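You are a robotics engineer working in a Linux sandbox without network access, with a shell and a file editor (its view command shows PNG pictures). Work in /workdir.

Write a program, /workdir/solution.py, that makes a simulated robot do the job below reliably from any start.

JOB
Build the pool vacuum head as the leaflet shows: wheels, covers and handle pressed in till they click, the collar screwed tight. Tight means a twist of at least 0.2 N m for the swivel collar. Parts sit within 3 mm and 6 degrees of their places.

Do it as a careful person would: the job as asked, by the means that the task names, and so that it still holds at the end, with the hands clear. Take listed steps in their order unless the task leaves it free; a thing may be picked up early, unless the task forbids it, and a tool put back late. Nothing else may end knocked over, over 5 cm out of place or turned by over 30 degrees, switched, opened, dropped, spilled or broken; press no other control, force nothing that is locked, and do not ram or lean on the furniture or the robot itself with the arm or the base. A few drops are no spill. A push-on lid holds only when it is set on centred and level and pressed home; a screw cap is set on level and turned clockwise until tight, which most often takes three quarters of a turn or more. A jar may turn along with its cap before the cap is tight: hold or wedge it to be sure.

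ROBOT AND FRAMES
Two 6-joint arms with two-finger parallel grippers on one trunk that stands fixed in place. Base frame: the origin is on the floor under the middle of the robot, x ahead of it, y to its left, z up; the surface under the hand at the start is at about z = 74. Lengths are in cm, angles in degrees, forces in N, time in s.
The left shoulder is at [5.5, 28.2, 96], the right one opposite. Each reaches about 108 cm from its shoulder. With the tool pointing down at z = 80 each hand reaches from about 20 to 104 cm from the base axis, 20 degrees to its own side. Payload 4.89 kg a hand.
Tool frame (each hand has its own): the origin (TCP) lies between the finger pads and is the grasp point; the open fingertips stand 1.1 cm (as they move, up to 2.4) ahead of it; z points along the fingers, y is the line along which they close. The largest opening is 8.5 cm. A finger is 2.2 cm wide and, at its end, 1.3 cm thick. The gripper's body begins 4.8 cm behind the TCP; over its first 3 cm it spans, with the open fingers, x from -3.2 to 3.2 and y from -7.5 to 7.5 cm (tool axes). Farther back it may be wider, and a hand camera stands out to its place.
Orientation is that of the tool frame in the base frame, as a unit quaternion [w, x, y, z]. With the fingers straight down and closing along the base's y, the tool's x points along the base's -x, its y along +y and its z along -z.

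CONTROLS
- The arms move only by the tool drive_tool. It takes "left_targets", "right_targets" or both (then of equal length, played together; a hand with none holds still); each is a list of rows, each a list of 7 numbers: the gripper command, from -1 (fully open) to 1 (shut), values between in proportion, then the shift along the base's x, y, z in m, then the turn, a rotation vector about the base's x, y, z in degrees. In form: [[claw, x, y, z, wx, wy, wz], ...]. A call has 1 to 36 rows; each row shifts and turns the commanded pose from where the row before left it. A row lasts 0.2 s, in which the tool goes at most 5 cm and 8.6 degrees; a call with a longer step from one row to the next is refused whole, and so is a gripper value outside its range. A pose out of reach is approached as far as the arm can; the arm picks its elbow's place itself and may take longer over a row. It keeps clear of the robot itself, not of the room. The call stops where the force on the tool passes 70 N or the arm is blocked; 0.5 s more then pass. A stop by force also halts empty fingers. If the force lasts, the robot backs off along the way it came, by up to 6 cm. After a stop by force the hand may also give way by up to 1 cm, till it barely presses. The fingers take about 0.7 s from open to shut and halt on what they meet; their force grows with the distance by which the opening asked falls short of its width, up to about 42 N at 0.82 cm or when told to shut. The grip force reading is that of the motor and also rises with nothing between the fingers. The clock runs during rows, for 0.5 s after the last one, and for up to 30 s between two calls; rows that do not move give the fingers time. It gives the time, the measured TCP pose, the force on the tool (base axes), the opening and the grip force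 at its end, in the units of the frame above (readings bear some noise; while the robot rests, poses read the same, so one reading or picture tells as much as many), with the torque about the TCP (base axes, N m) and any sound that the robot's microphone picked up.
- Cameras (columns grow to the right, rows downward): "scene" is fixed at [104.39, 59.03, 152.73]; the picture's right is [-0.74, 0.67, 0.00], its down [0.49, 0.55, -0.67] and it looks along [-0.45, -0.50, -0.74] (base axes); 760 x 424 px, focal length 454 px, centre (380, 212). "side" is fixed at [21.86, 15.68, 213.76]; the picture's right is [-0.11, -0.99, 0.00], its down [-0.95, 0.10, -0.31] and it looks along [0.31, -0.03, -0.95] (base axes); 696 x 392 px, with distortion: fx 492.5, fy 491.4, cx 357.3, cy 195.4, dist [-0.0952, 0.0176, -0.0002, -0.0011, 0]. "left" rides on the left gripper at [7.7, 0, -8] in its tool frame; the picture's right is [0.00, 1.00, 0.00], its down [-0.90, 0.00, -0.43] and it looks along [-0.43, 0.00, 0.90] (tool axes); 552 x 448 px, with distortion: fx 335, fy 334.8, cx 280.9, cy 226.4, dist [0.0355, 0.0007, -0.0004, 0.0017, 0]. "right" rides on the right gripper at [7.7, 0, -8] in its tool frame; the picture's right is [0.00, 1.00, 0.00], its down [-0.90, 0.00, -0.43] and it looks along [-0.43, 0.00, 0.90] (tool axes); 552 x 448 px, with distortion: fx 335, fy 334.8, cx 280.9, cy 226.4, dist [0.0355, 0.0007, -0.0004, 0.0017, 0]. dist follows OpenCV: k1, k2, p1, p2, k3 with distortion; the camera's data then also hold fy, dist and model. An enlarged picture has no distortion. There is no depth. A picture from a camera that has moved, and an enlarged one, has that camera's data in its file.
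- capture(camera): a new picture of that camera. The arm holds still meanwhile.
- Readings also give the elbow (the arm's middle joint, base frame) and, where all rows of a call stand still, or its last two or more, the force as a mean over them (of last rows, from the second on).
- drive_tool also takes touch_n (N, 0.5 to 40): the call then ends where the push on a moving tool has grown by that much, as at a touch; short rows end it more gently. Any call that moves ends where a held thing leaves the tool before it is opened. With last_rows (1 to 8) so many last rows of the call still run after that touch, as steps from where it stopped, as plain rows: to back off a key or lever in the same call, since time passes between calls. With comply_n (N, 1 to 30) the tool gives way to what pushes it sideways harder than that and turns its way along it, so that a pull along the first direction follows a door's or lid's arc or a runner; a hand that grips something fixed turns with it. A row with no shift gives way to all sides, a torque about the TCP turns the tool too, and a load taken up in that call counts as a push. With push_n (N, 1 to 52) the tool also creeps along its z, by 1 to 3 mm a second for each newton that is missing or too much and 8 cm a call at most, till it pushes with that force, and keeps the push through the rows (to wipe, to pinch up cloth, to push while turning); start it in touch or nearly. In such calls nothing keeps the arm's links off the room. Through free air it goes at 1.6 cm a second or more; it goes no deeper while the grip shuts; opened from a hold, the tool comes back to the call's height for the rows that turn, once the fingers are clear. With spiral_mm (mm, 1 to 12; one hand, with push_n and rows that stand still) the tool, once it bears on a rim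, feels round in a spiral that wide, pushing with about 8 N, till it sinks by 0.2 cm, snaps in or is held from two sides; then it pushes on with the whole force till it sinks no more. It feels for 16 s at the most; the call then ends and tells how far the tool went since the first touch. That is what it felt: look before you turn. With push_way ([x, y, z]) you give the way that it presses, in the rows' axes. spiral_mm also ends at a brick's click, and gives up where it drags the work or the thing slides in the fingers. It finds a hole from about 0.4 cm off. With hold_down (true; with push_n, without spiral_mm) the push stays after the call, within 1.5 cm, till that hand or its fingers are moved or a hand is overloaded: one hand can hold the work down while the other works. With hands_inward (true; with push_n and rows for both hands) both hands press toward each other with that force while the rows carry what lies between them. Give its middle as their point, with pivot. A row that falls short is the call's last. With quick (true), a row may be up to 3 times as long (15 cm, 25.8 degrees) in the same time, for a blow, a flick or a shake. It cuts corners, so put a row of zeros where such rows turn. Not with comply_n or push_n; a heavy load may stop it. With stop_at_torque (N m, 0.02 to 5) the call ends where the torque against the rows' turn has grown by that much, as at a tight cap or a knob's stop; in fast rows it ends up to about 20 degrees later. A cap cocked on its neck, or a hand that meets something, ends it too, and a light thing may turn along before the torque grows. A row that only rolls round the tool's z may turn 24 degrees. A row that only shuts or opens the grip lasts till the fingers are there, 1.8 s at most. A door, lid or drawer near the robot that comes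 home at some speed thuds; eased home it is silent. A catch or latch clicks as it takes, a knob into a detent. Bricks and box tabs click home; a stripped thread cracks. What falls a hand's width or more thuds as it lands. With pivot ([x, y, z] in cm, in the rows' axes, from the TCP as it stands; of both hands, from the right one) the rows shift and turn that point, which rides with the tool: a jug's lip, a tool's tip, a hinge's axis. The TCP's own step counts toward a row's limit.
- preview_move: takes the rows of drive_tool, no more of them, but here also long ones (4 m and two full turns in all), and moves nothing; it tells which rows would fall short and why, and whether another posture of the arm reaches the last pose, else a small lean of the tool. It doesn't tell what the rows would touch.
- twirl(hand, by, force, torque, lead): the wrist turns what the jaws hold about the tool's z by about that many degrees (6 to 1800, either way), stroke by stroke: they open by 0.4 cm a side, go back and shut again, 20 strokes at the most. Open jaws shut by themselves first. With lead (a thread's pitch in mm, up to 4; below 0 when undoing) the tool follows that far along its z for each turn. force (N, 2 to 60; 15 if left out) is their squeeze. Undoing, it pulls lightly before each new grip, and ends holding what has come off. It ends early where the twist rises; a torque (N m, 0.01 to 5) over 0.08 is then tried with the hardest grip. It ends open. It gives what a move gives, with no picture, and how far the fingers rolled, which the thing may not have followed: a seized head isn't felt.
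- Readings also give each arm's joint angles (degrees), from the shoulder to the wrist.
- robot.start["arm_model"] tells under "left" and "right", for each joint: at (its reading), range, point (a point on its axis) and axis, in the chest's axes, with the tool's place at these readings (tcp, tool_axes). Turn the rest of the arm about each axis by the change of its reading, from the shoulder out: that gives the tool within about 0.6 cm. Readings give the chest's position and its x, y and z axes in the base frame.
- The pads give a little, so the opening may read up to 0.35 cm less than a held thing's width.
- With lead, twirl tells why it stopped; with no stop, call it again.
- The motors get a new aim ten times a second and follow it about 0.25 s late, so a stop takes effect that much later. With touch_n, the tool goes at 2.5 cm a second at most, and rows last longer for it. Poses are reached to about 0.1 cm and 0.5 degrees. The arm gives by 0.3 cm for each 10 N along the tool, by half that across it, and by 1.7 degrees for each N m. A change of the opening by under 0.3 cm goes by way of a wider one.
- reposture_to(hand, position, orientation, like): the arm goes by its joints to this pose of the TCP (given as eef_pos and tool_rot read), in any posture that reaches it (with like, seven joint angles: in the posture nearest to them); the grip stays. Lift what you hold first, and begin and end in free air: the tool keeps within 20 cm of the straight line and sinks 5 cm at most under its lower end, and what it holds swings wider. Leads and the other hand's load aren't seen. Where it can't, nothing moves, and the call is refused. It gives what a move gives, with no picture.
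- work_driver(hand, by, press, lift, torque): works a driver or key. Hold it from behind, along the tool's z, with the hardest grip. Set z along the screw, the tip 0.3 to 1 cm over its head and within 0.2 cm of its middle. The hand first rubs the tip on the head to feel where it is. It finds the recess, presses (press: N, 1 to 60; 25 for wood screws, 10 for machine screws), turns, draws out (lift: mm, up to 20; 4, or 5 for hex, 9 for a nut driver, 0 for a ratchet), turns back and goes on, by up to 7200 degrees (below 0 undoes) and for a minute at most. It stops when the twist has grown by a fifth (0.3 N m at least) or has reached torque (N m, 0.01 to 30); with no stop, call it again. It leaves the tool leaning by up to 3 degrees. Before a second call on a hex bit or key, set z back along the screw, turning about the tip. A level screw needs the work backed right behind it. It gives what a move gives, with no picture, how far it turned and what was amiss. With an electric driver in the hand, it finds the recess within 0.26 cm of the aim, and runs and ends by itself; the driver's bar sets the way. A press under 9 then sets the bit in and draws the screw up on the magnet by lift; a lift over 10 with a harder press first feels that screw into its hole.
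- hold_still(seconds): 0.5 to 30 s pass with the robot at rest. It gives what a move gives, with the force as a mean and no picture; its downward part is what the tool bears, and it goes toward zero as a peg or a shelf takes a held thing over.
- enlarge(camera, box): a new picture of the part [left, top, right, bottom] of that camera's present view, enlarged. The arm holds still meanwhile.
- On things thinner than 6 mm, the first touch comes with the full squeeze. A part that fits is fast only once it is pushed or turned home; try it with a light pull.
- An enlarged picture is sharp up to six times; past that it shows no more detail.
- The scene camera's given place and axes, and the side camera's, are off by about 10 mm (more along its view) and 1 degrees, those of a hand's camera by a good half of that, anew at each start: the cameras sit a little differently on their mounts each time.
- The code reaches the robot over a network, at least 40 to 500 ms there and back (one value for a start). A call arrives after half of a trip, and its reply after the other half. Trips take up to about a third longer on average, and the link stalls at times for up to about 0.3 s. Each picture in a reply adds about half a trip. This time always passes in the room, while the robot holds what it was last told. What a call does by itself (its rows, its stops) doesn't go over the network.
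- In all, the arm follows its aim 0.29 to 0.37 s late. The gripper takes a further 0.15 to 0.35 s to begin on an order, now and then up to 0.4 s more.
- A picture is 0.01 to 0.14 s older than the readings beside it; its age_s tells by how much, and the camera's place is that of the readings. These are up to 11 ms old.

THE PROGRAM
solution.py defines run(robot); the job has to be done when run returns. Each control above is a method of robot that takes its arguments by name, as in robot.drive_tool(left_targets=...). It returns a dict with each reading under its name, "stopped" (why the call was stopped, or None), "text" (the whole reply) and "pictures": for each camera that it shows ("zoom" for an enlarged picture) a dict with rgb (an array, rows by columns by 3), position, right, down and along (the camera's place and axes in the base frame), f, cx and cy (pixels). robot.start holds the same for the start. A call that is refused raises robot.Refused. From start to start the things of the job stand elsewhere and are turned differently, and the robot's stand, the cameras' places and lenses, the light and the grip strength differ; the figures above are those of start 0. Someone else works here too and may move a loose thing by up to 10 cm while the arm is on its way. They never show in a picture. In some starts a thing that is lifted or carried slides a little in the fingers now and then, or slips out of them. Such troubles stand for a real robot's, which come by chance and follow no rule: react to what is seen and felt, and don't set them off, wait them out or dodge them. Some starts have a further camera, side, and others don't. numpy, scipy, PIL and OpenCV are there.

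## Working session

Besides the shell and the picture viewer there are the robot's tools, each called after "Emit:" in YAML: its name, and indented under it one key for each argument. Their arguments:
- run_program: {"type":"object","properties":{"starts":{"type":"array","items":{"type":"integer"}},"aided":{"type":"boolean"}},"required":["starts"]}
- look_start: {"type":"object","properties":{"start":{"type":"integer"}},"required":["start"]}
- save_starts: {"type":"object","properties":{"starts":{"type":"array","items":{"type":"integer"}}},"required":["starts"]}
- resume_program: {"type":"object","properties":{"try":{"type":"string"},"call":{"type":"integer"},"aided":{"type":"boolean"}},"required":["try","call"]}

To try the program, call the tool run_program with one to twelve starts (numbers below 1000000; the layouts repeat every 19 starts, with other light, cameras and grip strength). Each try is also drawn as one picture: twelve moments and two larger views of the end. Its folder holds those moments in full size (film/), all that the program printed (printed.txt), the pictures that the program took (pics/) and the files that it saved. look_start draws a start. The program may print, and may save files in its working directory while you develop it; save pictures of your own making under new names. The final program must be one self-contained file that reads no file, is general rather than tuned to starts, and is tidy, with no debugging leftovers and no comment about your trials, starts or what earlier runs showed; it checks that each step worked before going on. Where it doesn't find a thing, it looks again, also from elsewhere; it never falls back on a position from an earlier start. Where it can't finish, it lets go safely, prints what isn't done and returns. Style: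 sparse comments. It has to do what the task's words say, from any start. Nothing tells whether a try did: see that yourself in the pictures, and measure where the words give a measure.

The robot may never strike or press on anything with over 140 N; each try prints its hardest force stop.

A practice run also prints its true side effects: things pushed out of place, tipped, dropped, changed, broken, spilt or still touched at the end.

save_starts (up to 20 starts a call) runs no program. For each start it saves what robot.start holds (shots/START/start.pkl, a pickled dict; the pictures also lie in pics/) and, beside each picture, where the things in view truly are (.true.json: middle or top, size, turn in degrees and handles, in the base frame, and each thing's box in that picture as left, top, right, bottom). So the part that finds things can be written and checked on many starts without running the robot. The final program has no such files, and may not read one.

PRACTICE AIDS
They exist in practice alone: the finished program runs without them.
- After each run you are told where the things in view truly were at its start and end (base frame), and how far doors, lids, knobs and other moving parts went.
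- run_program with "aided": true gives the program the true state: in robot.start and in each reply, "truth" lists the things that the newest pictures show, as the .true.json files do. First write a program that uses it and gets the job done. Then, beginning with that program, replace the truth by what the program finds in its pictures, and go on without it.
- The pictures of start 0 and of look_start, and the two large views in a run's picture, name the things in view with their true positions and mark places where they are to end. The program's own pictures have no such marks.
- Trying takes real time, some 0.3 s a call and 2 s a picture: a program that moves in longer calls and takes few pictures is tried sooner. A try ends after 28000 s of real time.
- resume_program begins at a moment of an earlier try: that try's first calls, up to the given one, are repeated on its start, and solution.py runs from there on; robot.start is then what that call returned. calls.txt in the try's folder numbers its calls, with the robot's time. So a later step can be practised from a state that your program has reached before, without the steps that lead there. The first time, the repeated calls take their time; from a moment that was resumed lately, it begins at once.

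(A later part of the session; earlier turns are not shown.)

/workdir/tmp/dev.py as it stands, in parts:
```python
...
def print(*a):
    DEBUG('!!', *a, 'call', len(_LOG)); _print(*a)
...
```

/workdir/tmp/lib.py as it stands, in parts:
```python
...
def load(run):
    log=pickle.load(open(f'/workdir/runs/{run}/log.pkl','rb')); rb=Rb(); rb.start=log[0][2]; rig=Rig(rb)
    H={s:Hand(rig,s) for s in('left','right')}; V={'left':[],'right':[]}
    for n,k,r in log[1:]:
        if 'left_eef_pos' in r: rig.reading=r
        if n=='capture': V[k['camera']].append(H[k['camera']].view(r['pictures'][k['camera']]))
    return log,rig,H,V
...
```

Emit:
run_program:
  starts: [0,1,2,3,5,18]
  aided: true

```text
start 0: the program ran to its end; ended at 257 s after 116 calls; force stops 0; side effects: none; picture: runs/012_start0/film.png
truly, at the start (base frame, cm): vacuum plate middle [55.0, 7.2, 75.8], turned -91.0 degrees; steel weight middle [79.5, -6.1, 74.9], turned 128.0 degrees; steel weight middle [71.0, -17.8, 74.9], turned -96.0 degrees; steel weight middle [81.4, -18.5, 74.9], turned 179.0 degrees; steel weight middle [65.9, -15.1, 74.9], turned 20.0 degrees; hose swivel middle [69.8, 22.4, 76.0], turned -139.0 degrees; vacuum wheel middle [77.8, 17.6, 76.0], turned 165.0 degrees; vacuum wheel middle [49.7, 45.7, 76.0], turned 126.0 degrees; vacuum wheel middle [73.0, 2.4, 76.0], turned -178.0 degrees; vacuum wheel middle [86.5, 15.1, 76.0], turned -36.0 degrees; weight cover middle [61.3, -25.3, 75.1], turned 172.0 degrees; weight cover middle [69.5, -38.5, 75.1], turned -24.0 degrees; swivel collar middle [72.4, 9.7, 74.9], turned -71.0 degrees; pole handle middle [48.9, 29.2, 79.9], turned 121.0 degrees; parts holder middle [63.8, 36.0, 74.6], turned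 -90.0 degrees
truly, at the end (base frame, cm): vacuum plate middle [55.0, 7.1, 75.8], turned -91.0 degrees; steel weight middle [54.0, 15.4, 76.3], turned 89.0 degrees; steel weight middle [56.3, 15.4, 76.3], turned -91.0 degrees; steel weight middle [81.4, -18.5, 74.9], turned 179.0 degrees; steel weight middle [65.9, -15.1, 74.9], turned 20.0 degrees; hose swivel middle [69.8, 22.4, 76.0], turned -139.0 degrees; vacuum wheel middle [50.8, -6.8, 76.1], turned 89.0 degrees; vacuum wheel middle [58.8, -6.9, 76.1], turned 89.0 degrees; vacuum wheel middle [59.3, 21.1, 76.1], turned -91.0 degrees; vacuum wheel middle [51.3, 21.2, 76.1], turned 89.0 degrees; weight cover middle [61.3, -25.3, 75.1], turned 172.0 degrees; weight cover middle [69.5, -38.5, 75.1], turned -24.0 degrees; swivel collar middle [72.4, 9.7, 74.9], turned -71.0 degrees; pole handle middle [48.9, 29.2, 79.9], turned 121.0 degrees; parts holder middle [63.8, 36.0, 74.6], turned -90.0 degrees
fitting the weight: the weight does not sit right
fitting the weight: what is in the way cannot be moved
fitting the weight: what is in the way cannot be moved
fitting the weight: what is in the way cannot be moved
fitting the weight: what is in the way cannot be moved
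fitting the weight: what is in the way cannot be moved
fitting the weight: what is in the way cannot be moved
fitting the weight: what is in the way cannot be moved
fitting the weight: what is in the way cannot be moved
fitting the weight: what is in the way cannot be moved
fitting the weight: what is in the way cannot be moved
fitting the weight: what is in the way cannot be moved
fitting the weight: what is in the way cannot be moved
fitting the weight: what is in the way cannot be moved
fitting the weight: what is in the way cannot be moved
fitting the weight: what is in the way cannot be moved
fitting the weight: what is in the way cannot be moved
fitting the weight: what is in the way cannot be moved
Stopped: fitting the weight failed too often
Not done: fitting the weight, fitting the cover, fitting the swivel, fitting the collar, tightening the collar, fitting the handle
calls 117 cpu 204 wall 588 t 257.4

start 1: the program ran to its end; ended at 619 s after 283 calls; force stops 0; side effects: none; picture: runs/012_start1/film.png
truly, at the start (base frame, cm): vacuum plate middle [59.7, 7.8, 75.8], turned -90.0 degrees; steel weight middle [76.6, 0.4, 74.9], turned -7.0 degrees; steel weight middle [77.7, -14.1, 74.9], turned -174.0 degrees; steel weight middle [53.7, -13.5, 74.9], turned 39.0 degrees; steel weight middle [70.7, -13.7, 74.9], turned -101.0 degrees; hose swivel middle [73.7, 13.1, 76.0], turned 176.0 degrees; vacuum wheel middle [81.2, 16.1, 76.0], turned 158.0 degrees; vacuum wheel middle [48.7, 39.8, 76.0], turned 53.0 degrees; vacuum wheel middle [61.9, 52.5, 76.0], turned -171.0 degrees; vacuum wheel middle [85.0, 25.1, 76.0], turned -40.0 degrees; weight cover middle [83.2, 7.4, 75.1], turned 81.0 degrees; weight cover middle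 [72.8, -6.3, 75.1], turned 18.0 degrees; swivel collar middle [69.5, -27.0, 74.9], turned -170.0 degrees; pole handle middle [74.4, 22.1, 79.9], turned 109.0 degrees; parts holder middle [63.8, 36.0, 74.6], turned -90.0 degrees
truly, at the end (base frame, cm): vacuum plate middle [59.8, 8.1, 75.8], turned -92.0 degrees; steel weight middle [61.2, 16.3, 76.3], turned -92.0 degrees; steel weight middle [58.4, -0.2, 76.3], turned -92.0 degrees; steel weight middle [59.0, 16.4, 76.3], turned 88.0 degrees; steel weight middle [60.7, -0.1, 76.3], turned -92.0 degrees; hose swivel middle [62.4, 8.0, 78.5], turned 173.0 degrees; vacuum wheel middle [56.2, 22.3, 76.1], turned 88.0 degrees; vacuum wheel middle [64.2, 22.0, 76.1], turned -91.0 degrees; vacuum wheel middle [55.4, -5.7, 76.1], turned -92.0 degrees; vacuum wheel middle [63.4, -6.0, 76.1], turned -92.0 degrees; weight cover middle [59.6, -0.2, 76.6], turned 89.0 degrees; weight cover middle [60.1, 16.4, 76.6], turned -2.0 degrees; swivel collar middle [62.4, 8.1, 76.7], turned 9.0 degrees; pole handle middle [54.6, 8.3, 81.3], turned 88.0 degrees; parts holder middle [63.8, 36.0, 74.6], turned -90.0 degrees
fitting the wheel: the fingers did not close on it
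fitting the wheel: it is not where it was
fitting the weight: the weight does not sit right
The vacuum head is built.
calls 284 cpu 55 wall 1149 t 618.7

start 2: the program ran to its end; ended at 313 s after 141 calls; force stops 0; side effects: none; picture: runs/012_start2/film.png
truly, at the start (base frame, cm): vacuum plate middle [73.9, -3.1, 75.8], turned -92.0 degrees; steel weight middle [70.7, -42.5, 74.9], turned 121.0 degrees; steel weight middle [62.3, -25.4, 74.9], turned 28.0 degrees; steel weight middle [87.2, -46.9, 74.9], turned -138.0 degrees; steel weight middle [70.2, -23.5, 74.9], turned -178.0 degrees; hose swivel middle [93.7, 0.4, 76.0], turned 13.0 degrees; vacuum wheel middle [79.9, 37.1, 76.0], turned -107.0 degrees; vacuum wheel middle [60.1, 21.9, 76.0], turned -51.0 degrees; vacuum wheel middle [87.3, -6.5, 76.0], turned 93.0 degrees; vacuum wheel middle [95.5, 12.5, 76.0], turned 16.0 degrees; weight cover middle [80.1, -31.2, 75.1], turned -139.0 degrees; weight cover middle [68.6, -34.9, 75.1], turned 4.0 degrees; swivel collar middle [90.5, -33.7, 74.9], turned 108.0 degrees; pole handle middle [72.2, 32.6, 79.9], turned -124.0 degrees; parts holder middle [78.8, 21.0, 74.6], turned -90.0 degrees
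truly, at the end (base frame, cm): vacuum plate middle [74.0, -3.2, 75.8], turned -92.0 degrees; steel weight middle [72.7, -11.4, 76.3], turned 88.0 degrees; steel weight middle [75.3, 5.1, 76.3], turned -92.0 degrees; steel weight middle [73.1, 5.2, 76.3], turned -92.0 degrees; steel weight middle [74.9, -11.5, 76.3], turned -92.0 degrees; hose swivel middle [93.7, 0.4, 76.0], turned 13.0 degrees; vacuum wheel middle [70.4, 11.0, 76.1], turned -91.0 degrees; vacuum wheel middle [69.5, -17.0, 76.1], turned -91.0 degrees; vacuum wheel middle [77.5, -17.3, 76.1], turned 89.0 degrees; vacuum wheel middle [78.4, 10.7, 76.1], turned 88.0 degrees; weight cover middle [80.1, -31.2, 75.1], turned -139.0 degrees; weight cover middle [68.6, -34.9, 75.1], turned 4.0 degrees; swivel collar middle [90.5, -33.7, 74.9], turned 108.0 degrees; pole handle middle [72.2, 32.6, 79.9], turned -124.0 degrees
fitting the weight: the weight does not sit right
fitting the weight: what is in the way cannot be moved
fitting the weight: what is in the way cannot be moved
fitting the weight: what is in the way cannot be moved
fitting the weight: what is in the way cannot be moved
fitting the weight: what is in the way cannot be moved
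fitting the weight: what is in the way cannot be moved
fitting the weight: what is in the way cannot be moved
fitting the weight: what is in the way cannot be moved
fitting the weight: what is in the way cannot be moved
fitting the weight: what is in the way cannot be moved
fitting the weight: what is in the way cannot be moved
fitting the weight: what is in the way cannot be moved
fitting the weight: what is in the way cannot be moved
fitting the weight: what is in the way cannot be moved
fitting the weight: what is in the way cannot be moved
Stopped: fitting the weight failed too often
Not done: fitting the weight, fitting the cover, fitting the swivel, fitting the collar, tightening the collar, fitting the handle
calls 142 cpu 110 wall 539 t 312.9

start 3: the program ran to its end; ended at 599 s after 243 calls; force stops 0; side effects: none; picture: runs/012_start3/film.png
truly, at the start (base frame, cm): vacuum plate middle [73.7, -2.8, 75.8], turned -88.0 degrees; steel weight middle [76.8, -29.6, 74.9], turned 0.0 degrees; steel weight middle [95.0, -39.9, 74.9], turned -144.0 degrees; steel weight middle [73.5, -22.6, 74.9], turned 166.0 degrees; steel weight middle [72.1, -34.5, 74.9], turned -121.0 degrees; hose swivel middle [98.5, 6.3, 76.0], turned -98.0 degrees; vacuum wheel middle [67.0, 18.3, 76.0], turned 128.0 degrees; vacuum wheel middle [61.6, 26.1, 76.0], turned 15.0 degrees; vacuum wheel middle [94.9, 21.1, 76.0], turned 42.0 degrees; vacuum wheel middle [93.4, 13.0, 76.0], turned -153.0 degrees; weight cover middle [93.2, -1.2, 75.1], turned 86.0 degrees; weight cover middle [89.8, -31.1, 75.1], turned -100.0 degrees; swivel collar middle [80.8, -40.3, 74.9], turned 51.0 degrees; pole handle middle [85.6, 12.4, 79.9], turned -55.0 degrees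; parts holder middle [78.8, 26.0, 74.6], turned -90.0 degrees
truly, at the end (base frame, cm): vacuum plate middle [73.4, -2.7, 75.8], turned -90.0 degrees; steel weight middle [74.5, 5.6, 76.3], turned -89.0 degrees; steel weight middle [74.6, -11.0, 76.3], turned 91.0 degrees; steel weight middle [72.2, 5.7, 76.3], turned 91.0 degrees; steel weight middle [72.3, -11.1, 76.3], turned -89.0 degrees; hose swivel middle [76.0, -2.8, 78.5], turned -98.0 degrees; vacuum wheel middle [69.4, -16.7, 76.1], turned 90.0 degrees; vacuum wheel middle [77.4, -16.7, 76.1], turned 90.0 degrees; vacuum wheel middle [69.4, 11.3, 76.1], turned 90.0 degrees; vacuum wheel middle [77.4, 11.3, 76.1], turned -90.0 degrees; weight cover middle [73.4, -11.0, 76.6], turned 90.0 degrees; weight cover middle [73.4, 5.6, 76.6], turned -90.0 degrees; swivel collar middle [76.0, -2.7, 76.7], turned -129.0 degrees; pole handle middle [68.2, -2.7, 81.3], turned -90.0 degrees
fitting the weight: the weight does not sit right
The vacuum head is built.
calls 244 cpu 53 wall 1058 t 598.4

start 5: the program ran to its end; ended at 618 s after 268 calls; force stops 0; side effects: none; picture: runs/012_start5/film.png
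truly, at the start (base frame, cm): vacuum plate middle [66.3, -21.8, 75.8], turned -90.0 degrees; steel weight middle [60.3, -58.0, 74.9], turned 24.0 degrees; steel weight middle [85.7, -27.1, 74.9], turned -164.0 degrees; steel weight middle [55.7, -24.7, 74.9], turned -110.0 degrees; steel weight middle [61.5, -45.0, 74.9], turned 131.0 degrees; hose swivel middle [97.0, -23.6, 76.0], turned 69.0 degrees; vacuum wheel middle [74.3, 20.9, 76.0], turned 15.0 degrees; vacuum wheel middle [79.0, -3.9, 76.0], turned 12.0 degrees; vacuum wheel middle [58.9, 2.6, 76.0], turned -20.0 degrees; vacuum wheel middle [90.2, -4.6, 76.0], turned -53.0 degrees; weight cover middle [90.7, -36.2, 75.1], turned 170.0 degrees; weight cover middle [83.4, -57.9, 75.1], turned -2.0 degrees; swivel collar middle [82.2, -19.1, 74.9], turned -136.0 degrees; pole handle middle [81.3, -33.5, 79.9], turned -129.0 degrees; parts holder middle [73.8, 6.0, 74.6], turned -90.0 degrees
truly, at the end (base frame, cm): vacuum plate middle [65.6, -21.5, 75.8], turned -94.0 degrees; steel weight middle [67.3, -13.4, 76.3], turned 85.0 degrees; steel weight middle [66.1, -29.9, 76.3], turned 86.0 degrees; steel weight middle [65.0, -13.1, 76.3], turned -94.0 degrees; steel weight middle [63.8, -29.8, 76.3], turned 86.0 degrees; hose swivel middle [68.2, -21.8, 78.5], turned 64.0 degrees; vacuum wheel middle [62.6, -7.3, 76.1], turned 86.0 degrees; vacuum wheel middle [68.5, -35.8, 76.1], turned -95.0 degrees; vacuum wheel middle [60.5, -35.2, 76.1], turned -94.0 degrees; vacuum wheel middle [70.6, -7.9, 76.1], turned -94.0 degrees; weight cover middle [64.9, -29.8, 76.6], turned 176.0 degrees; weight cover middle [66.2, -13.3, 76.6], turned -4.0 degrees; swivel collar middle [68.2, -21.7, 76.7], turned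 41.0 degrees; pole handle middle [81.3, -33.5, 79.9], turned -129.0 degrees
fitting the wheel: the fingers did not close on it
tightening the collar: the plate is not where it was
tightening the collar: the plate is not where it was
tightening the collar: the plate is not where it was
tightening the collar: the plate is not where it was
tightening the collar: the plate is not where it was
Stopped: tightening the collar failed too often
Not done: tightening the collar, fitting the handle
calls 269 cpu 59 wall 1087 t 618.0

start 18: the program ran to its end; ended at 1026 s after 249 calls; force stops 0; side effects: none; picture: runs/012_start18/film.png
truly, at the start (base frame, cm): vacuum plate middle [76.3, -4.3, 75.8], turned 93.0 degrees; steel weight middle [70.4, -27.6, 74.9], turned 14.0 degrees; steel weight middle [84.4, -26.2, 74.9], turned 38.0 degrees; steel weight middle [76.9, -30.0, 74.9], turned 160.0 degrees; steel weight middle [72.8, -37.1, 74.9], turned 87.0 degrees; hose swivel middle [98.9, 14.9, 76.0], turned 45.0 degrees; vacuum wheel middle [72.9, 14.3, 76.0], turned 168.0 degrees; vacuum wheel middle [106.7, 28.3, 76.0], turned -177.0 degrees; vacuum wheel middle [85.9, 40.6, 76.0], turned -23.0 degrees; vacuum wheel middle [75.5, 34.8, 76.0], turned 109.0 degrees; weight cover middle [91.5, -9.9, 75.1], turned -116.0 degrees; weight cover middle [92.8, -26.3, 75.1], turned 131.0 degrees; swivel collar middle [95.3, -0.4, 74.9], turned -3.0 degrees; pole handle middle [90.3, 16.5, 79.9], turned -18.0 degrees; parts holder middle [83.8, 26.0, 74.6], turned -90.0 degrees
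truly, at the end (base frame, cm): vacuum plate middle [76.2, -4.3, 75.8], turned 93.0 degrees; steel weight middle [70.4, -27.6, 74.9], turned 14.0 degrees; steel weight middle [84.4, -26.2, 74.9], turned 38.0 degrees; steel weight middle [76.9, -30.0, 74.9], turned 160.0 degrees; steel weight middle [72.8, -37.1, 74.9], turned 87.0 degrees; hose swivel middle [98.9, 14.9, 76.0], turned 45.0 degrees; vacuum wheel middle [72.9, 14.3, 76.0], turned 168.0 degrees; vacuum wheel middle [106.7, 28.3, 76.0], turned -177.0 degrees; vacuum wheel middle [72.9, -18.5, 76.1], turned -87.0 degrees; vacuum wheel middle [76.2, 40.8, 76.0], turned 120.0 degrees; weight cover middle [91.5, -9.9, 75.1], turned -116.0 degrees; weight cover middle [92.8, -26.3, 75.1], turned 131.0 degrees; swivel collar middle [95.3, -0.4, 74.9], turned -3.0 degrees; pole handle middle [90.3, 16.5, 79.9], turned -18.0 degrees
Stopped: fitting the wheel failed too often
Not done: fitting the wheel, fitting the weight, fitting the cover, fitting the swivel, fitting the collar, tightening the collar, fitting the handle
calls 250 cpu 590 wall 1557 t 1025.5
```

```bash
cd /workdir; nproc; for s in 0 2; do echo == $s; grep -v '^seed\|cannot be moved' runs/012_start$s/debug.txt | tail -n 24 | cut -c1-220; grep '^seed' runs/012_start$s/debug.txt | tail -n 2; done
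```

```text
2
== 0
  plate 0.73 [-0.05  0.03  0.04] -0.08
  held [0.75 0.72 0.68 0.68] [ 0.03  0.03 -0.   -0.    0.   -0.02] [ 0.03  0.03 -0.   -0.    0.   -0.02]
  lowered 0.02 [0.01 0.04 0.02] [0.9, -0.4, 0.3] snap
  plate 0.75 [ 0.01 -0.02  0.03] 0.15
weight left [79.51 -6.2  74.9 ] cost 6.1 lean 0.0 0.0 t 167.2 call 86
  refine [0.64 0.64] [0.04 0.05] -0.23
  gap 4.0 [ 0.07  0.08 -0.01]
  plate 0.77 [0.06 0.01 0.03] 0.1
  held [0.71 0.68 0.71 0.72] [-0.04 -0.03 -0.    0.   -0.   -0.31] [-0.06 -0.03  0.03 -0.   -2.94  0.  ]
  lowered 0.03 [0.   0.01 0.03] [-0.2, 0.7, -0.4] 
  plate 0.8 [ 0.   -0.02  0.03] -0.01
  seated weight [0.62 0.64] [0.03 0.57] [0.13 6.95]
weight left [ 70.95 -17.88  74.9 ] cost 8.07 lean 0.0 0.0 t 189.9 call 98
  refine [0.56 0.56] [ 0.06 -0.  ] -0.28
  gap 4.02 [ 0.12  0.05 -0.09]
  plate 0.79 [0.01 0.02 0.03] -0.05
  held [0.78 0.75 0.72 0.72] [-0.02 -0.06 -0.   -0.   -0.    0.14] [-0.02 -0.06 -0.   -0.   -0.    0.14]
  lowered 0.0 [-0.02 -0.06  0.  ] [-0.6, 0.2, 0.0] 
  plate 0.8 [-0.01 -0.    0.02] 0.03
  seated weight [0.61 0.62] [0.07 0.4 ] [0.16 8.87]
  seated weight [0.59 0.67] [0.03 1.15] [0.09 7.35]
!! fitting the weight: the weight does not sit right call 110
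!! Stopped: fitting the weight failed too often call 116
!! Not done: fitting the weight, fitting the cover, fitting the swivel, fitting the collar, tightening the collar, fitting the handle call 117
seed [49.52 15.35] 3 [(0.16, 'weight'), (0.15, 'weight'), (0.12, 'weight'), (0.12, 'weight'), (0.12, 'weight'), (0.12, 'weight'), (0.11, 'weight'), (0.11, 'weight')]
seed [57.12 15.35] 3 [(0.49, 'weight'), (0.36, 'weight'), (0.33, 'weight'), (0.22, 'weight'), (0.18, 'weight'), (0.17, 'weight'), (0.16, 'weight'), (0.15, 'weight')]
== 2
  lowered -0.0 [ 0.02  0.06 -0.  ] [-0.7, 0.4, -0.1] 
  plate 0.73 [0.   0.09 0.02] -0.01
  seated weight [0.61 0.62] [0.02 0.22] [0.04 4.77]
  seated weight [0.68 0.63] [0.03 0.1 ] [0.04 3.76]
weight right [ 70.16 -23.55  74.95] cost 5.3 lean 0.0 0.0 t 221.0 call 111
  refine [0.68 0.68] [ 0.04 -0.06] -0.68
  gap 3.98 [-0.05  0.05 -0.01]
  plate 0.68 [ 0.06 -0.02  0.04] 0.0
  held [0.65 0.62 0.61 0.62] [ 0.04  0.01 -0.   -0.    0.   -0.1 ] [ 0.04  0.01 -0.   -0.    0.   -0.1 ]
  lowered -0.01 [ 0.1  -0.04 -0.01] [-0.4, 1.2, 1.0] 
  plate 0.7 [-0.04  0.02  0.05] 0.02
  seated weight [0.62 0.63] [0.08 0.65] [0.02 6.11]
weight right [ 70.63 -42.58  74.95] cost 14.17 lean 0.0 0.0 t 245.1 call 123
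  refine [0.52 0.52] [0.14 0.1 ] -0.85
  gap 3.99 [ 0.08 -0.07  0.11]
  plate 0.7 [ 0.02 -0.03 -0.  ] 0.02
  held [0.76 0.73 0.7  0.7 ] [ 0.01 -0.01 -0.    0.   -0.    0.1 ] [ 0.01 -0.01 -0.    0.   -0.    0.1 ]
  lowered 0.0 [0.03 0.   0.  ] [0.0, 0.2, 1.2] 
  plate 0.73 [-0.02  0.03  0.03] 0.05
  seated weight [0.59 0.63] [0.07 0.13] [0.01 6.03]
  seated weight [0.6  0.66] [0.07 0.3 ] [0.03 6.2 ]
!! fitting the weight: the weight does not sit right call 135
!! Stopped: fitting the weight failed too often call 141
!! Not done: fitting the weight, fitting the cover, fitting the swivel, fitting the collar, tightening the collar, fitting the handle call 142
seed [90.14 -1.28] 2 [(0.15, 'weight'), (0.15, 'weight'), (0.11, 'weight'), (0.1, 'weight'), (0.07, 'weight'), (0.06, 'weight'), (0.05, 'weight'), (0.05, 'weight')]
seed [ 75.63 -12.1 ] 3 [(0.48, 'weight'), (0.47, 'weight'), (0.34, 'weight'), (0.3, 'weight'), (0.16, 'weight'), (0.16, 'weight'), (0.16, 'weight'), (0.14, 'weight')]
```

```bash
cd /workdir; grep -h "seated\|  collar\|twirl\|holding" runs/012_start[1235]/debug.txt | cut -c1-200; echo; tail -n 42 runs/012_start5/debug.txt | cut -c1-150
```

```text
  seated weight [0.68 0.7 ] [0.12 0.21] [0.08 4.26]
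  seated weight [0.69 0.71] [0.11 0.07] [0.07 8.42]
  seated weight [0.7  0.71] [0.07 0.31] [0.05 2.94]
  seated weight [0.66 0.74] [0.06 0.16] [0.09 8.05]
  seated weight [0.63 0.66] [0.12 0.48] [0.05 3.61]
  seated weight [0.66 0.67] [0.12 0.44] [0.16 2.94]
  seated weight [0.65 0.68] [0.1  0.22] [0.1  2.19]
  seated swivel [0.76 0.77] [0.06 0.  ] [0.07 0.08]
  seated collar [0.52 0.52] [0.07 0.  ] [0.07 1.97]
  seated collar [0.58 0.57] [0.04 0.  ] [0.05 0.64]
  holding [-0.03  0.07 -0.09] [-4.2, -1.4, 15.3] 25.0
  twirl the twist at the wrist rose to the torque asked for 911.0  [62.01  8.14 78.44] 7.29
  collar [0.47 0.49 0.5  0.51 0.49 0.48 0.46 0.44 0.4  0.4  0.37 0.36 0.36 0.37 0.37 0.37 0.37 0.35 0.33 0.32 0.3 ] 1.25
  seated weight [0.67 0.69] [0.02 0.33] [0.07 4.84]
  seated weight [0.61 0.62] [0.02 0.22] [0.04 4.77]
  seated weight [0.68 0.63] [0.03 0.1 ] [0.04 3.76]
  seated weight [0.62 0.63] [0.08 0.65] [0.02 6.11]
  seated weight [0.59 0.63] [0.07 0.13] [0.01 6.03]
  seated weight [0.6  0.66] [0.07 0.3 ] [0.03 6.2 ]
  seated weight [0.65 0.67] [0.06 1.01] [0.09 4.8 ]
  seated weight [0.6  0.57] [0.04 0.91] [0.02 4.4 ]
  seated weight [0.73 0.69] [0.04 1.18] [0.06 4.65]
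  seated weight [0.66 0.66] [0.05 1.52] [0.1  5.56]
  seated weight [0.58 0.66] [0.05 1.94] [0.12 7.43]
  seated weight [0.68 0.63] [0.04 1.21] [0.09 5.56]
  seated weight [0.64 0.64] [0.03 0.6 ] [0.08 4.53]
  seated weight [0.64 0.65] [0.06 1.53] [0.09 2.97]
  seated swivel [0.77 0.8 ] [0.05 0.  ] [0.09 0.15]
  seated collar [0.56 0.57] [0.07 0.  ] [0.07 0.93]
  seated collar [0.57 0.56] [0.07 0.  ] [0.08 0.22]
  holding [-0.17  0.03 -0.11] [-4.1, 0.7, 15.2] 25.0
  twirl the twist at the wrist rose to the torque asked for 898.0  [76.19 -2.71 78.48] 7.3
  collar [0.48 0.49 0.49 0.48 0.47 0.45 0.42 0.39 0.37 0.35 0.34 0.31 0.32 0.31 0.31 0.31 0.32 0.33 0.33 0.34 0.34] 1.2
  seated weight [0.71 0.73] [0.04 0.68] [0.02 3.04]
  seated weight [0.62 0.62] [0.05 1.1 ] [0.04 1.8 ]
  seated weight [0.69 0.69] [0.05 0.82] [0.08 3.05]
  seated weight [0.65 0.64] [0.06 0.91] [0.08 2.45]
  seated weight [0.65 0.69] [0.05 0.98] [0.12 5.73]
  seated weight [0.63 0.62] [0.02 0.37] [0.03 2.67]
  seated swivel [0.74 0.74] [0.08 0.  ] [0.07 0.23]
  seated collar [0.63 0.64] [0.06 0.  ] [0.07 0.56]
  seated collar [0.64 0.64] [0.07 0.  ] [0.08 0.42]
  holding [-0.01 -0.03 -0.09] [-4.6, 2.1, 17.2] 25.0
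  twirl the twist at the wrist rose to the torque asked for 898.0  [ 68.75 -21.92  78.37] 7.28

  twirl the twist at the wrist rose to the torque asked for 898.0  [ 68.75 -21.92  78.37] 7.28
  plate 0.22 [-0.89  0.37 -0.  ] -2.5
relocate 0.41 [ 65.59 -21.51  75.45] -94.41
relocate 0.47 [ 65.58 -21.51  75.46] -94.49
relocate 0.38 [ 65.57 -21.55  75.47] -94.49
relocate 0.39 [ 65.58 -21.51  75.45] -94.48
relocate 0.32 [ 65.55 -21.68  75.48] -94.44
!! tightening the collar: the plate is not where it was call 220
tighten right t 524.8 call 220
  plate 0.22 [-0.65  0.31 -0.  ] -2.86
relocate 0.41 [ 65.57 -21.49  75.44] -94.42
relocate 0.45 [ 65.58 -21.5   75.46] -94.47
relocate 0.38 [ 65.57 -21.54  75.47] -94.5
relocate 0.39 [ 65.58 -21.51  75.45] -94.5
relocate 0.32 [ 65.55 -21.68  75.48] -94.44
!! tightening the collar: the plate is not where it was call 232
tighten right t 547.1 call 232
  plate 0.19 [-0.6  -0.06  0.  ] -2.7
relocate 0.41 [ 65.58 -21.49  75.45] -94.4
relocate 0.45 [ 65.58 -21.5   75.47] -94.48
relocate 0.37 [ 65.58 -21.57  75.46] -94.47
relocate 0.4 [ 65.57 -21.52  75.44] -94.48
relocate 0.31 [ 65.56 -21.71  75.48] -94.43
!! tightening the collar: the plate is not where it was call 244
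tighten right t 569.6 call 244
  plate 0.23 [-0.64  0.32 -0.  ] -2.57
relocate 0.41 [ 65.58 -21.52  75.44] -94.4
relocate 0.46 [ 65.57 -21.5   75.47] -94.5
relocate 0.38 [ 65.57 -21.53  75.47] -94.44
relocate 0.33 [ 65.55 -21.8   75.45] -94.5
relocate 0.31 [ 65.55 -21.7   75.48] -94.41
!! tightening the collar: the plate is not where it was call 256
tighten right t 592.2 call 256
  plate 0.22 [-0.63  0.31 -0.  ] -2.84
relocate 0.41 [ 65.59 -21.49  75.45] -94.42
relocate 0.46 [ 65.57 -21.52  75.46] -94.49
relocate 0.38 [ 65.58 -21.55  75.46] -94.48
relocate 0.39 [ 65.58 -21.5   75.44] -94.48
relocate 0.31 [ 65.55 -21.71  75.48] -94.43
!! tightening the collar: the plate is not where it was call 268
!! Stopped: tightening the collar failed too often call 268
!! Not done: tightening the collar, fitting the handle call 269
```

```bash
cd /workdir; grep -v '^seed\|^  plate' runs/012_start18/debug.txt | cut -c1-170 | head -50; echo; grep -n -B4 -A14 "did not close" runs/012_start1/debug.txt | cut -c1-200; echo; grep -n -B4 -A6 "did not close" runs/012_start5/debug.txt | cut -c1-200
```

```text
calibrated left [76.19 -4.2  75.41] 93.09 [-0.02  0.22  0.28] [0.72 0.74 0.65 0.77]
calibrated right [76.25 -4.23 75.39] 93.15 [ 0.32 -0.25 -0.89] [0.77 0.79 0.63 0.76]
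fixture [111.25  -8.23  73.99] -4.0 0.77
fixture [83.25 25.77 73.99] 90.0 0.9
wheel left [85.85 40.73 75.99] cost 13.53 lean 0.0 0.07 t 68.1 call 37
  refine [0.55 0.55] [ 0.07 -0.07] -0.71
  gap 3.91 [-0.07  0.02 -0.13]
  held [0.68 0.65 0.61 0.61] [ 0.03 -0.02 -0.    0.    0.    0.06] [ 0.02 -0.02 -0.   -0.01  0.   -0.12]
  lowered 0.03 [-0.08  0.01  0.03] [0.7, 0.3, 1.0] snap
relay wheel left [75.43 34.95 75.99] [76.17 40.73 75.99] call 50
  refine [0.58 0.58] [ 0.06 -0.09] 0.16
  gap 3.89 [-0.01 -0.01 -0.13]
  held [0.7  0.66 0.68 0.69] [-0.17  0.01 -0.    0.   -0.   -1.26] [-0.04 -0.02 -0.12  0.    0.38 -0.01]
relay wheel left [76.17 40.73 75.99] [76.17 40.73 75.99] call 61
  refine [0.56 0.56] [-0.04  0.1 ] -1.37
  gap 3.94 [ 0.01  0.06 -0.02]
  held [0.73 0.7  0.69 0.68] [-0.1   0.03 -0.   -0.    0.   -0.47] [-0.1   0.04  0.   -0.    0.   -0.58]
relay wheel left [76.17 40.73 75.99] [76.17 40.73 75.99] call 72
  refine [0.6 0.6] [-0.13  0.03] -0.68
  gap 3.92 [-0.11 -0.02 -0.08]
  held [0.74 0.71 0.68 0.68] [-0.07  0.02 -0.   -0.    0.   -0.15] [-0.07  0.02 -0.   -0.    0.   -0.15]
relay wheel left [76.17 40.73 75.99] [76.17 40.73 75.99] call 83
  refine [0.58 0.58] [ 0. -0.] -0.22
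  gap 3.93 [-0.1  -0.08  0.  ]
  held [0.73 0.68 0.67 0.67] [-0.08 -0.   -0.   -0.    0.    0.17] [-0.09  0.02 -0.    0.    0.   -0.65]
relay wheel left [76.17 40.73 75.99] [76.17 40.73 75.99] call 94
  refine [0.59 0.59] [-0.01  0.08] -0.24
  gap 3.91 [-0.    0.05 -0.07]
  held [0.73 0.7  0.68 0.68] [-0.1  -0.02 -0.    0.    0.   -0.1 ] [-0.1  -0.02 -0.    0.    0.   -0.13]
relay wheel left [76.17 40.73 75.99] [76.17 40.73 75.99] call 105
  refine [0.56 0.56] [-0.04  0.09] -0.16
  gap 3.93 [ 0.01  0.02 -0.05]
  held [0.74 0.7  0.7  0.7 ] [-0.08  0.01 -0.   -0.   -0.   -0.81] [-0.08  0.03 -0.   -0.   -0.01 -1.36]
relay wheel left [76.17 40.73 75.99] [76.17 40.73 75.99] call 116
  refine [0.57 0.57] [-0.06  0.07] -0.7
  gap 3.93 [-0.02  0.03 -0.1 ]
  held [0.72 0.7  0.7  0.7 ] [-0.06  0.   -0.    0.    0.   -0.29] [-0.06  0.01 -0.    0.    0.   -0.66]
relay wheel left [76.17 40.73 75.99] [76.17 40.73 75.99] call 127
  refine [0.58 0.58] [0.03 0.09] -0.47
  gap 3.93 [ 0.05 -0.03 -0.11]
  held [0.74 0.71 0.7  0.7 ] [-0.1  -0.01 -0.   -0.    0.   -0.19] [-0.1   0.01  0.   -0.01  0.   -1.12]
relay wheel left [76.17 40.73 75.99] [76.17 40.73 75.99] call 138
  refine [0.57 0.57] [0.02 0.03] -0.18
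  gap 3.93 [-0.12  0.1  -0.14]
  held [0.73 0.69 0.68 0.68] [-0.03  0.01 -0.    0.    0.   -0.08] [-0.03  0.04 -0.    0.02 -0.   -1.3 ]
relay wheel left [76.17 40.73 75.99] [76.17 40.73 75.99] call 149
  refine [0.58 0.58] [-0.07  0.03] -0.59
  gap 3.93 [-0.12 -0.01  0.04]
  held [0.71 0.68 0.68 0.68] [-0.04  0.   -0.   -0.    0.   -0.27] [-0.04  0.   -0.   -0.    0.   -0.27]
relay wheel left [76.17 40.73 75.99] [76.17 40.73 75.99] call 160

24-  plate 0.59 [-0.02  0.04 -0.03] -0.03
25-wheel left [48.69 39.73 76.35] cost 6.59 lean 0.47 0.0 t 85.3 call 50
26-  refine [0.49 0.5 ] [-0.19 -0.06] -0.72
27-  gap 0.01 [0.   0.03 0.07]
28:!! fitting the wheel: the fingers did not close on it call 55
29-seed [53.66 47.85] 3 [(0.57, 'wheel'), (0.52, 'wheel'), (0.52, 'wheel'), (0.49, 'wheel'), (0.28, 'wheel'), (0.22, 'wheel'), (0.22, 'wheel'), (0.2, 'wheel'), (0.2, 'wheel'), (0.19, 'wheel'), (0.17, 
30-wheel left [84.97 25.09 75.67] cost 11.15 lean 0.79 0.0 t 108.2 call 63
31-  refine [0.67 0.67] [0.05 0.07] -1.58
32-  gap 3.91 [ 0.05  0.04 -0.06]
33-  plate 0.6 [ 0.16  0.06 -0.03] 0.2
34-  held [0.5  0.69 0.71 0.76] [-0.09  0.03  0.   -0.   -0.02 -2.21] [-0.02  0.02 -0.24 -0.   -0.24  0.04]
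35-  lowered -0.1 [ 0.02 -0.04 -0.1 ] [0.1, 0.0, -0.1] snap
36-  plate 0.62 [ 0.02  0.08 -0.04] 0.01
37-wheel left [81.08 15.93 76.03] cost 14.78 lean 12.0 0.0 t 135.0 call 75
38-  refine [0.64 0.65] [0.02 0.3 ] -2.04
39-  gap 3.99 [-0.05 -0.02 -0.15]
40-  plate 0.64 [-0.33 -0.06 -0.03] -0.05
41-  held [0.83 0.8  0.77 0.78] [ 0.   -0.05  0.   -0.   -0.    0.34] [ 0.   -0.05  0.   -0.   -0.    0.34]
42-  lowered 0.02 [-0.03 -0.02  0.02] [0.3, -0.4, -0.3] snap

18-seed [ 61.4 -44.7] 4 [(0.73, 'weight'), (0.73, 'weight')]
19-wheel right [78.93 -3.8  76.04] cost 5.57 lean 0.0 0.03 t 58.5 call 37
20-  refine [0.54 0.54] [ 0.14 -0.05] -0.41
21-  gap 0.0 [ 0.    0.12 -0.03]
22:!! fitting the wheel: the fingers did not close on it call 42
23-seed [84.68 -9.62] 3 [(0.5, 'wheel'), (0.47, 'wheel'), (0.45, 'wheel'), (0.34, 'wheel'), (0.2, 'wheel'), (0.2, 'wheel'), (0.19, 'wheel'), (0.18, 'wheel'), (0.14, 'wheel'), (0.14, 'wheel'), (0.13, '
24-wheel right [58.87  2.69 76.04] cost 5.11 lean 0.0 0.03 t 96.7 call 50
25-  refine [0.57 0.57] [ 0.02 -0.04] -1.89
26-  gap 3.91 [-0.01 -0.   -0.05]
27-  plate 0.55 [0.01 0.07 0.02] 0.06
28-  held [0.7  0.67 0.65 0.65] [-0.05  0.04 -0.    0.    0.   -0.18] [-0.05  0.04 -0.    0.    0.   -0.18]
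```

```bash
cd /workdir; cat > tmp/st.py <<'EOF'
import pickle,sys,numpy as np
np.set_printoptions(suppress=True,precision=2,linewidth=200)
st=pickle.load(open(f'runs/{sys.argv[1]}/state.pkl','rb'))
print('plate',st['plate'][:3,3],np.degrees(np.arctan2(st['plate'][1,0],st['plate'][0,0])))
for n,T in st['loose']: print('loose',n,T[:3,3],'x',T[:3,0],'z',T[:3,2])
print([n for n,T in st['fitted']])
EOF
python3 tmp/st.py 012_start0; python3 tmp/st.py 012_start2;  grep -A8 "does not sit" runs/012_start3/debug.txt | cut -c1-200; grep -A8 "does not sit" runs/012_start1/debug.txt | cut -c1-200
```

```text
plate [55.08  7.07 75.4 ] -90.99330332419169
loose cover [ 69.46 -38.63  75.15] x [0.41 0.91 0.  ] z [-0.  0.  1.]
loose cover [ 61.25 -25.35  75.15] x [0.14 0.99 0.  ] z [-0.  0.  1.]
loose collar [72.47  9.65 74.91] x [ 1. -0.  0.] z [-0. -0.  1.]
loose swivel [69.85 22.38 76.  ] x [1. 0. 0.] z [-0. -0.  1.]
loose weight [ 65.91 -15.13  74.9 ] x [ 0.94  0.34 -0.  ] z [0. 0. 1.]
loose weight [ 81.37 -18.66  74.9 ] x [ 1. -0.  0.] z [-0.  0.  1.]
loose handle [48.96 29.12 79.9 ] x [-0.5   0.86  0.  ] z [ 0. -0.  1.]
loose weight [56.21 15.31 76.32] x [0.   1.   0.02] z [ 0.09 -0.02  1.  ]
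['wheel', 'wheel', 'wheel', 'wheel', 'weight']
plate [73.99 -3.17 75.45] -91.78334168392358
loose cover [ 68.5  -34.97  75.2 ] x [1.   0.08 0.  ] z [-0.  0.  1.]
loose cover [ 80.07 -31.26  75.2 ] x [0.76 0.65 0.  ] z [-0.  0.  1.]
loose collar [ 90.51 -33.76  74.96] x [ 1. -0. -0.] z [0. 0. 1.]
loose swivel [93.51  0.39 76.05] x [ 1. -0.  0.] z [-0.  0.  1.]
loose handle [72.19 32.39 79.95] x [ 0.59  0.81 -0.  ] z [0. 0. 1.]
loose weight [ 72.79 -11.45  76.39] x [0.03 1.   0.03] z [-0.13 -0.02  0.99]
loose weight [ 74.88 -11.55  76.35] x [ 0.04  1.   -0.  ] z [-0.  0.  1.]
['wheel', 'wheel', 'wheel', 'wheel', 'weight', 'weight']
!! fitting the weight: the weight does not sit right call 146
seed [88.33 -1.13] 1 [(0.21, 'weight'), (0.21, 'weight'), (0.14, 'weight'), (0.13, 'weight')]
seed [ 85.19 -27.98] 1 [(0.24, 'weight'), (0.17, 'weight'), (0.12, 'weight'), (0.11, 'weight')]
seed [ 72.26 -11.11] 3 [(0.53, 'weight'), (0.53, 'weight'), (0.49, 'weight'), (0.49, 'weight'), (0.15, 'weight'), (0.14, 'weight'), (0.14, 'weight'), (0.13, 'weight')]
weight right [ 72.81 -11.11  76.36] cost 10.92 lean 0.0 0.0 t 324.9 call 152
  refine [0.56 0.56] [ 0.06 -0.02] 0.46
  gap 3.98 [ 0.05  0.01 -0.07]
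  plate 0.69 [ 0.03 -0.01  0.03] 0.06
  held [0.69 0.66 0.64 0.68] [-0.04 -0.   -0.   -0.01  0.    2.01] [-0.11 -0.02  0.09 -0.02 -3.01  0.03]
!! fitting the weight: the weight does not sit right call 165
seed [58.75  0.03] 3 [(0.62, 'weight'), (0.62, 'weight'), (0.58, 'weight'), (0.58, 'weight'), (0.22, 'weight'), (0.17, 'weight'), (0.16, 'weight'), (0.14, 'weight')]
weight right [58.46 -0.1  76.33] cost 6.01 lean 0.0 0.0 t 320.0 call 171
  refine [0.69 0.69] [-0.07 -0.1 ] -0.32
  gap 3.97 [0.01 0.06 0.03]
  plate 0.8 [-0.1  -0.12  0.01] -0.07
  held [0.74 0.71 0.67 0.66] [-0.01  0.04 -0.    0.    0.    0.4 ] [-0.01  0.04 -0.    0.    0.    0.4 ]
  lowered -0.02 [-0.12 -0.05 -0.02] [0.4, -0.3, 0.9] 
  plate 0.76 [-0.   -0.01  0.01] 0.03
```

```bash
cd /workdir; grep -n -B3 -A14 "not where" runs/012_start1/debug.txt | cut -c1-200; cat runs/008_start5/debug.txt | grep -n "weight\|seated\|lowered" | grep -v seed | cut -c1-150
```

```text
43-  plate 0.62 [-0.07 -0.07 -0.04] -0.04
44-wheel left [53.96 48.16 75.53] cost 39.6 lean 51.0 10.0 t 158.9 call 87
45-gone wheel [53.96 48.16 75.53]
46:!! fitting the wheel: it is not where it was call 89
47-seed [55.43 51.77] 3 [(0.39, 'wheel'), (0.38, 'wheel'), (0.38, 'wheel'), (0.36, 'wheel'), (0.26, 'wheel'), (0.25, 'wheel'), (0.25, 'wheel'), (0.24, 'wheel'), (0.23, 'wheel'), (0.22, 'wheel'), (0.21
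48-wheel left [55.61 51.85 75.53] cost 39.61 lean 51.0 10.0 t 175.9 call 96
49-  refine [0.13 0.71] [0.45 0.9 ] 0.0
50-  gap 3.97 [-0.01  0.04  0.02]
51-  plate 0.47 [ 0.08  0.35 -0.04] -0.17
52-  held [0.38 0.43 0.33 0.78] [-0.07 -0.03  0.01  0.19 -0.01  1.11] [ 0.21 -0.03  0.39 -0.01  0.03 -0.08]
53-  lowered 2.52 [-0.08 -0.03  2.52] [-0.3, -1.2, -0.1] 
54-  plate 0.55 [ 0.06 -0.27 -0.06] 0.44
55-  held [0.83 0.8  0.76 0.76] [-0.07  0.02  0.01 -0.18  0.   -1.  ] [-0.07  0.02  0.01 -0.18  0.   -1.01]
56-  lowered -0.14 [-0.05 -0.02 -0.14] [0.7, -0.8, 0.8] snap
57-  plate 0.64 [-0.09  0.14 -0.05] -0.11
58-weight left [ 53.57 -13.25  74.93] cost 5.96 lean 0.0 0.0 t 211.4 call 113
59-  refine [0.49 0.45] [ 0.06 -0.14] -0.79
60-  gap 4.02 [ 0.11  0.03 -0.08]
24:  lowered [-0.04 -0.03  0.01] [0.8, 1.7, -0.6] snap
26:  seated 0.53 0.0 0.05
32:  lowered [ 0.06 -0.04 -0.02] [1.0, -0.2, 0.9] snap
34:  seated 0.55 0.0 0.13
40:  lowered [0.03 0.04 0.01] [-0.6, 0.0, 0.3] snap
42:  seated 0.61 0.02 0.01
48:  lowered [ 0.06 -0.01 -0.02] [-0.2, 0.2, 1.6] snap
50:  seated 0.54 0.03 0.46
51:weight right [ 60.3  -57.96  74.9 ] cost 5.72 lean 0.0 t 188.6 call 87
56:  lowered [ 0.06 -0.12  0.22] [-0.2, -0.4, -0.3] 
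58:  seated 0.65 0.11 0.28
59:weight right [ 55.69 -24.69  74.9 ] cost 8.29 lean 0.0 t 211.6 call 99
64:  lowered [ 0.01  0.01 -0.  ] [1.1, 0.0, 0.8] 
66:  seated 0.63 0.12 0.11
67:weight right [ 61.48 -45.01  74.9 ] cost 4.63 lean 0.0 t 234.1 call 111
72:  lowered [-0.02 -0.1   0.24] [0.7, 0.7, 0.9] 
74:  seated 0.5 0.03 0.46
75:weight right [ 85.65 -27.07  74.9 ] cost 14.88 lean 0.0 t 256.4 call 123
80:  lowered [0.06 0.08 0.33] [-0.6, 0.0, -0.2] 
83:  lowered [0.01 0.02 0.34] [-0.2, 0.6, 0.6] 
86:  lowered [0.04 0.01 0.34] [-0.2, 0.1, 1.3] 
89:  lowered [-0.02  0.02  0.33] [0.3, 0.4, -0.1] 
90:!! weight: it would not go in call 148
92:weight right [ 69.28 -45.73  74.9 ] cost 8.01 lean 0.0 t 318.6 call 155
97:  lowered [-0.09 -0.02  0.35] [0.5, -0.3, -0.4] 
100:  lowered [0.05 0.07 0.34] [1.8, 0.3, -0.2] 
103:  lowered [-0.03 -0.07 -0.17] [0.4, 0.8, 0.2] 
105:  seated 0.59 0.1 0.58
111:  lowered [ 0.05  0.01 -0.14] [0.9, -0.2, -1.6] snap
113:  seated 0.73 0.02 0.46
119:  lowered [0.08 0.01 0.25] [0.6, 0.3, 0.3] 
124:  seated 0.8 0.1 0.38
137:  lowered [ 0.    0.01 -0.05] [0.8, -0.3, -0.1] 
139:  seated 0.72 0.02 0.0
149:  lowered [-0.06 -0.07  0.68] [0.6, -0.4, 0.4] 
```

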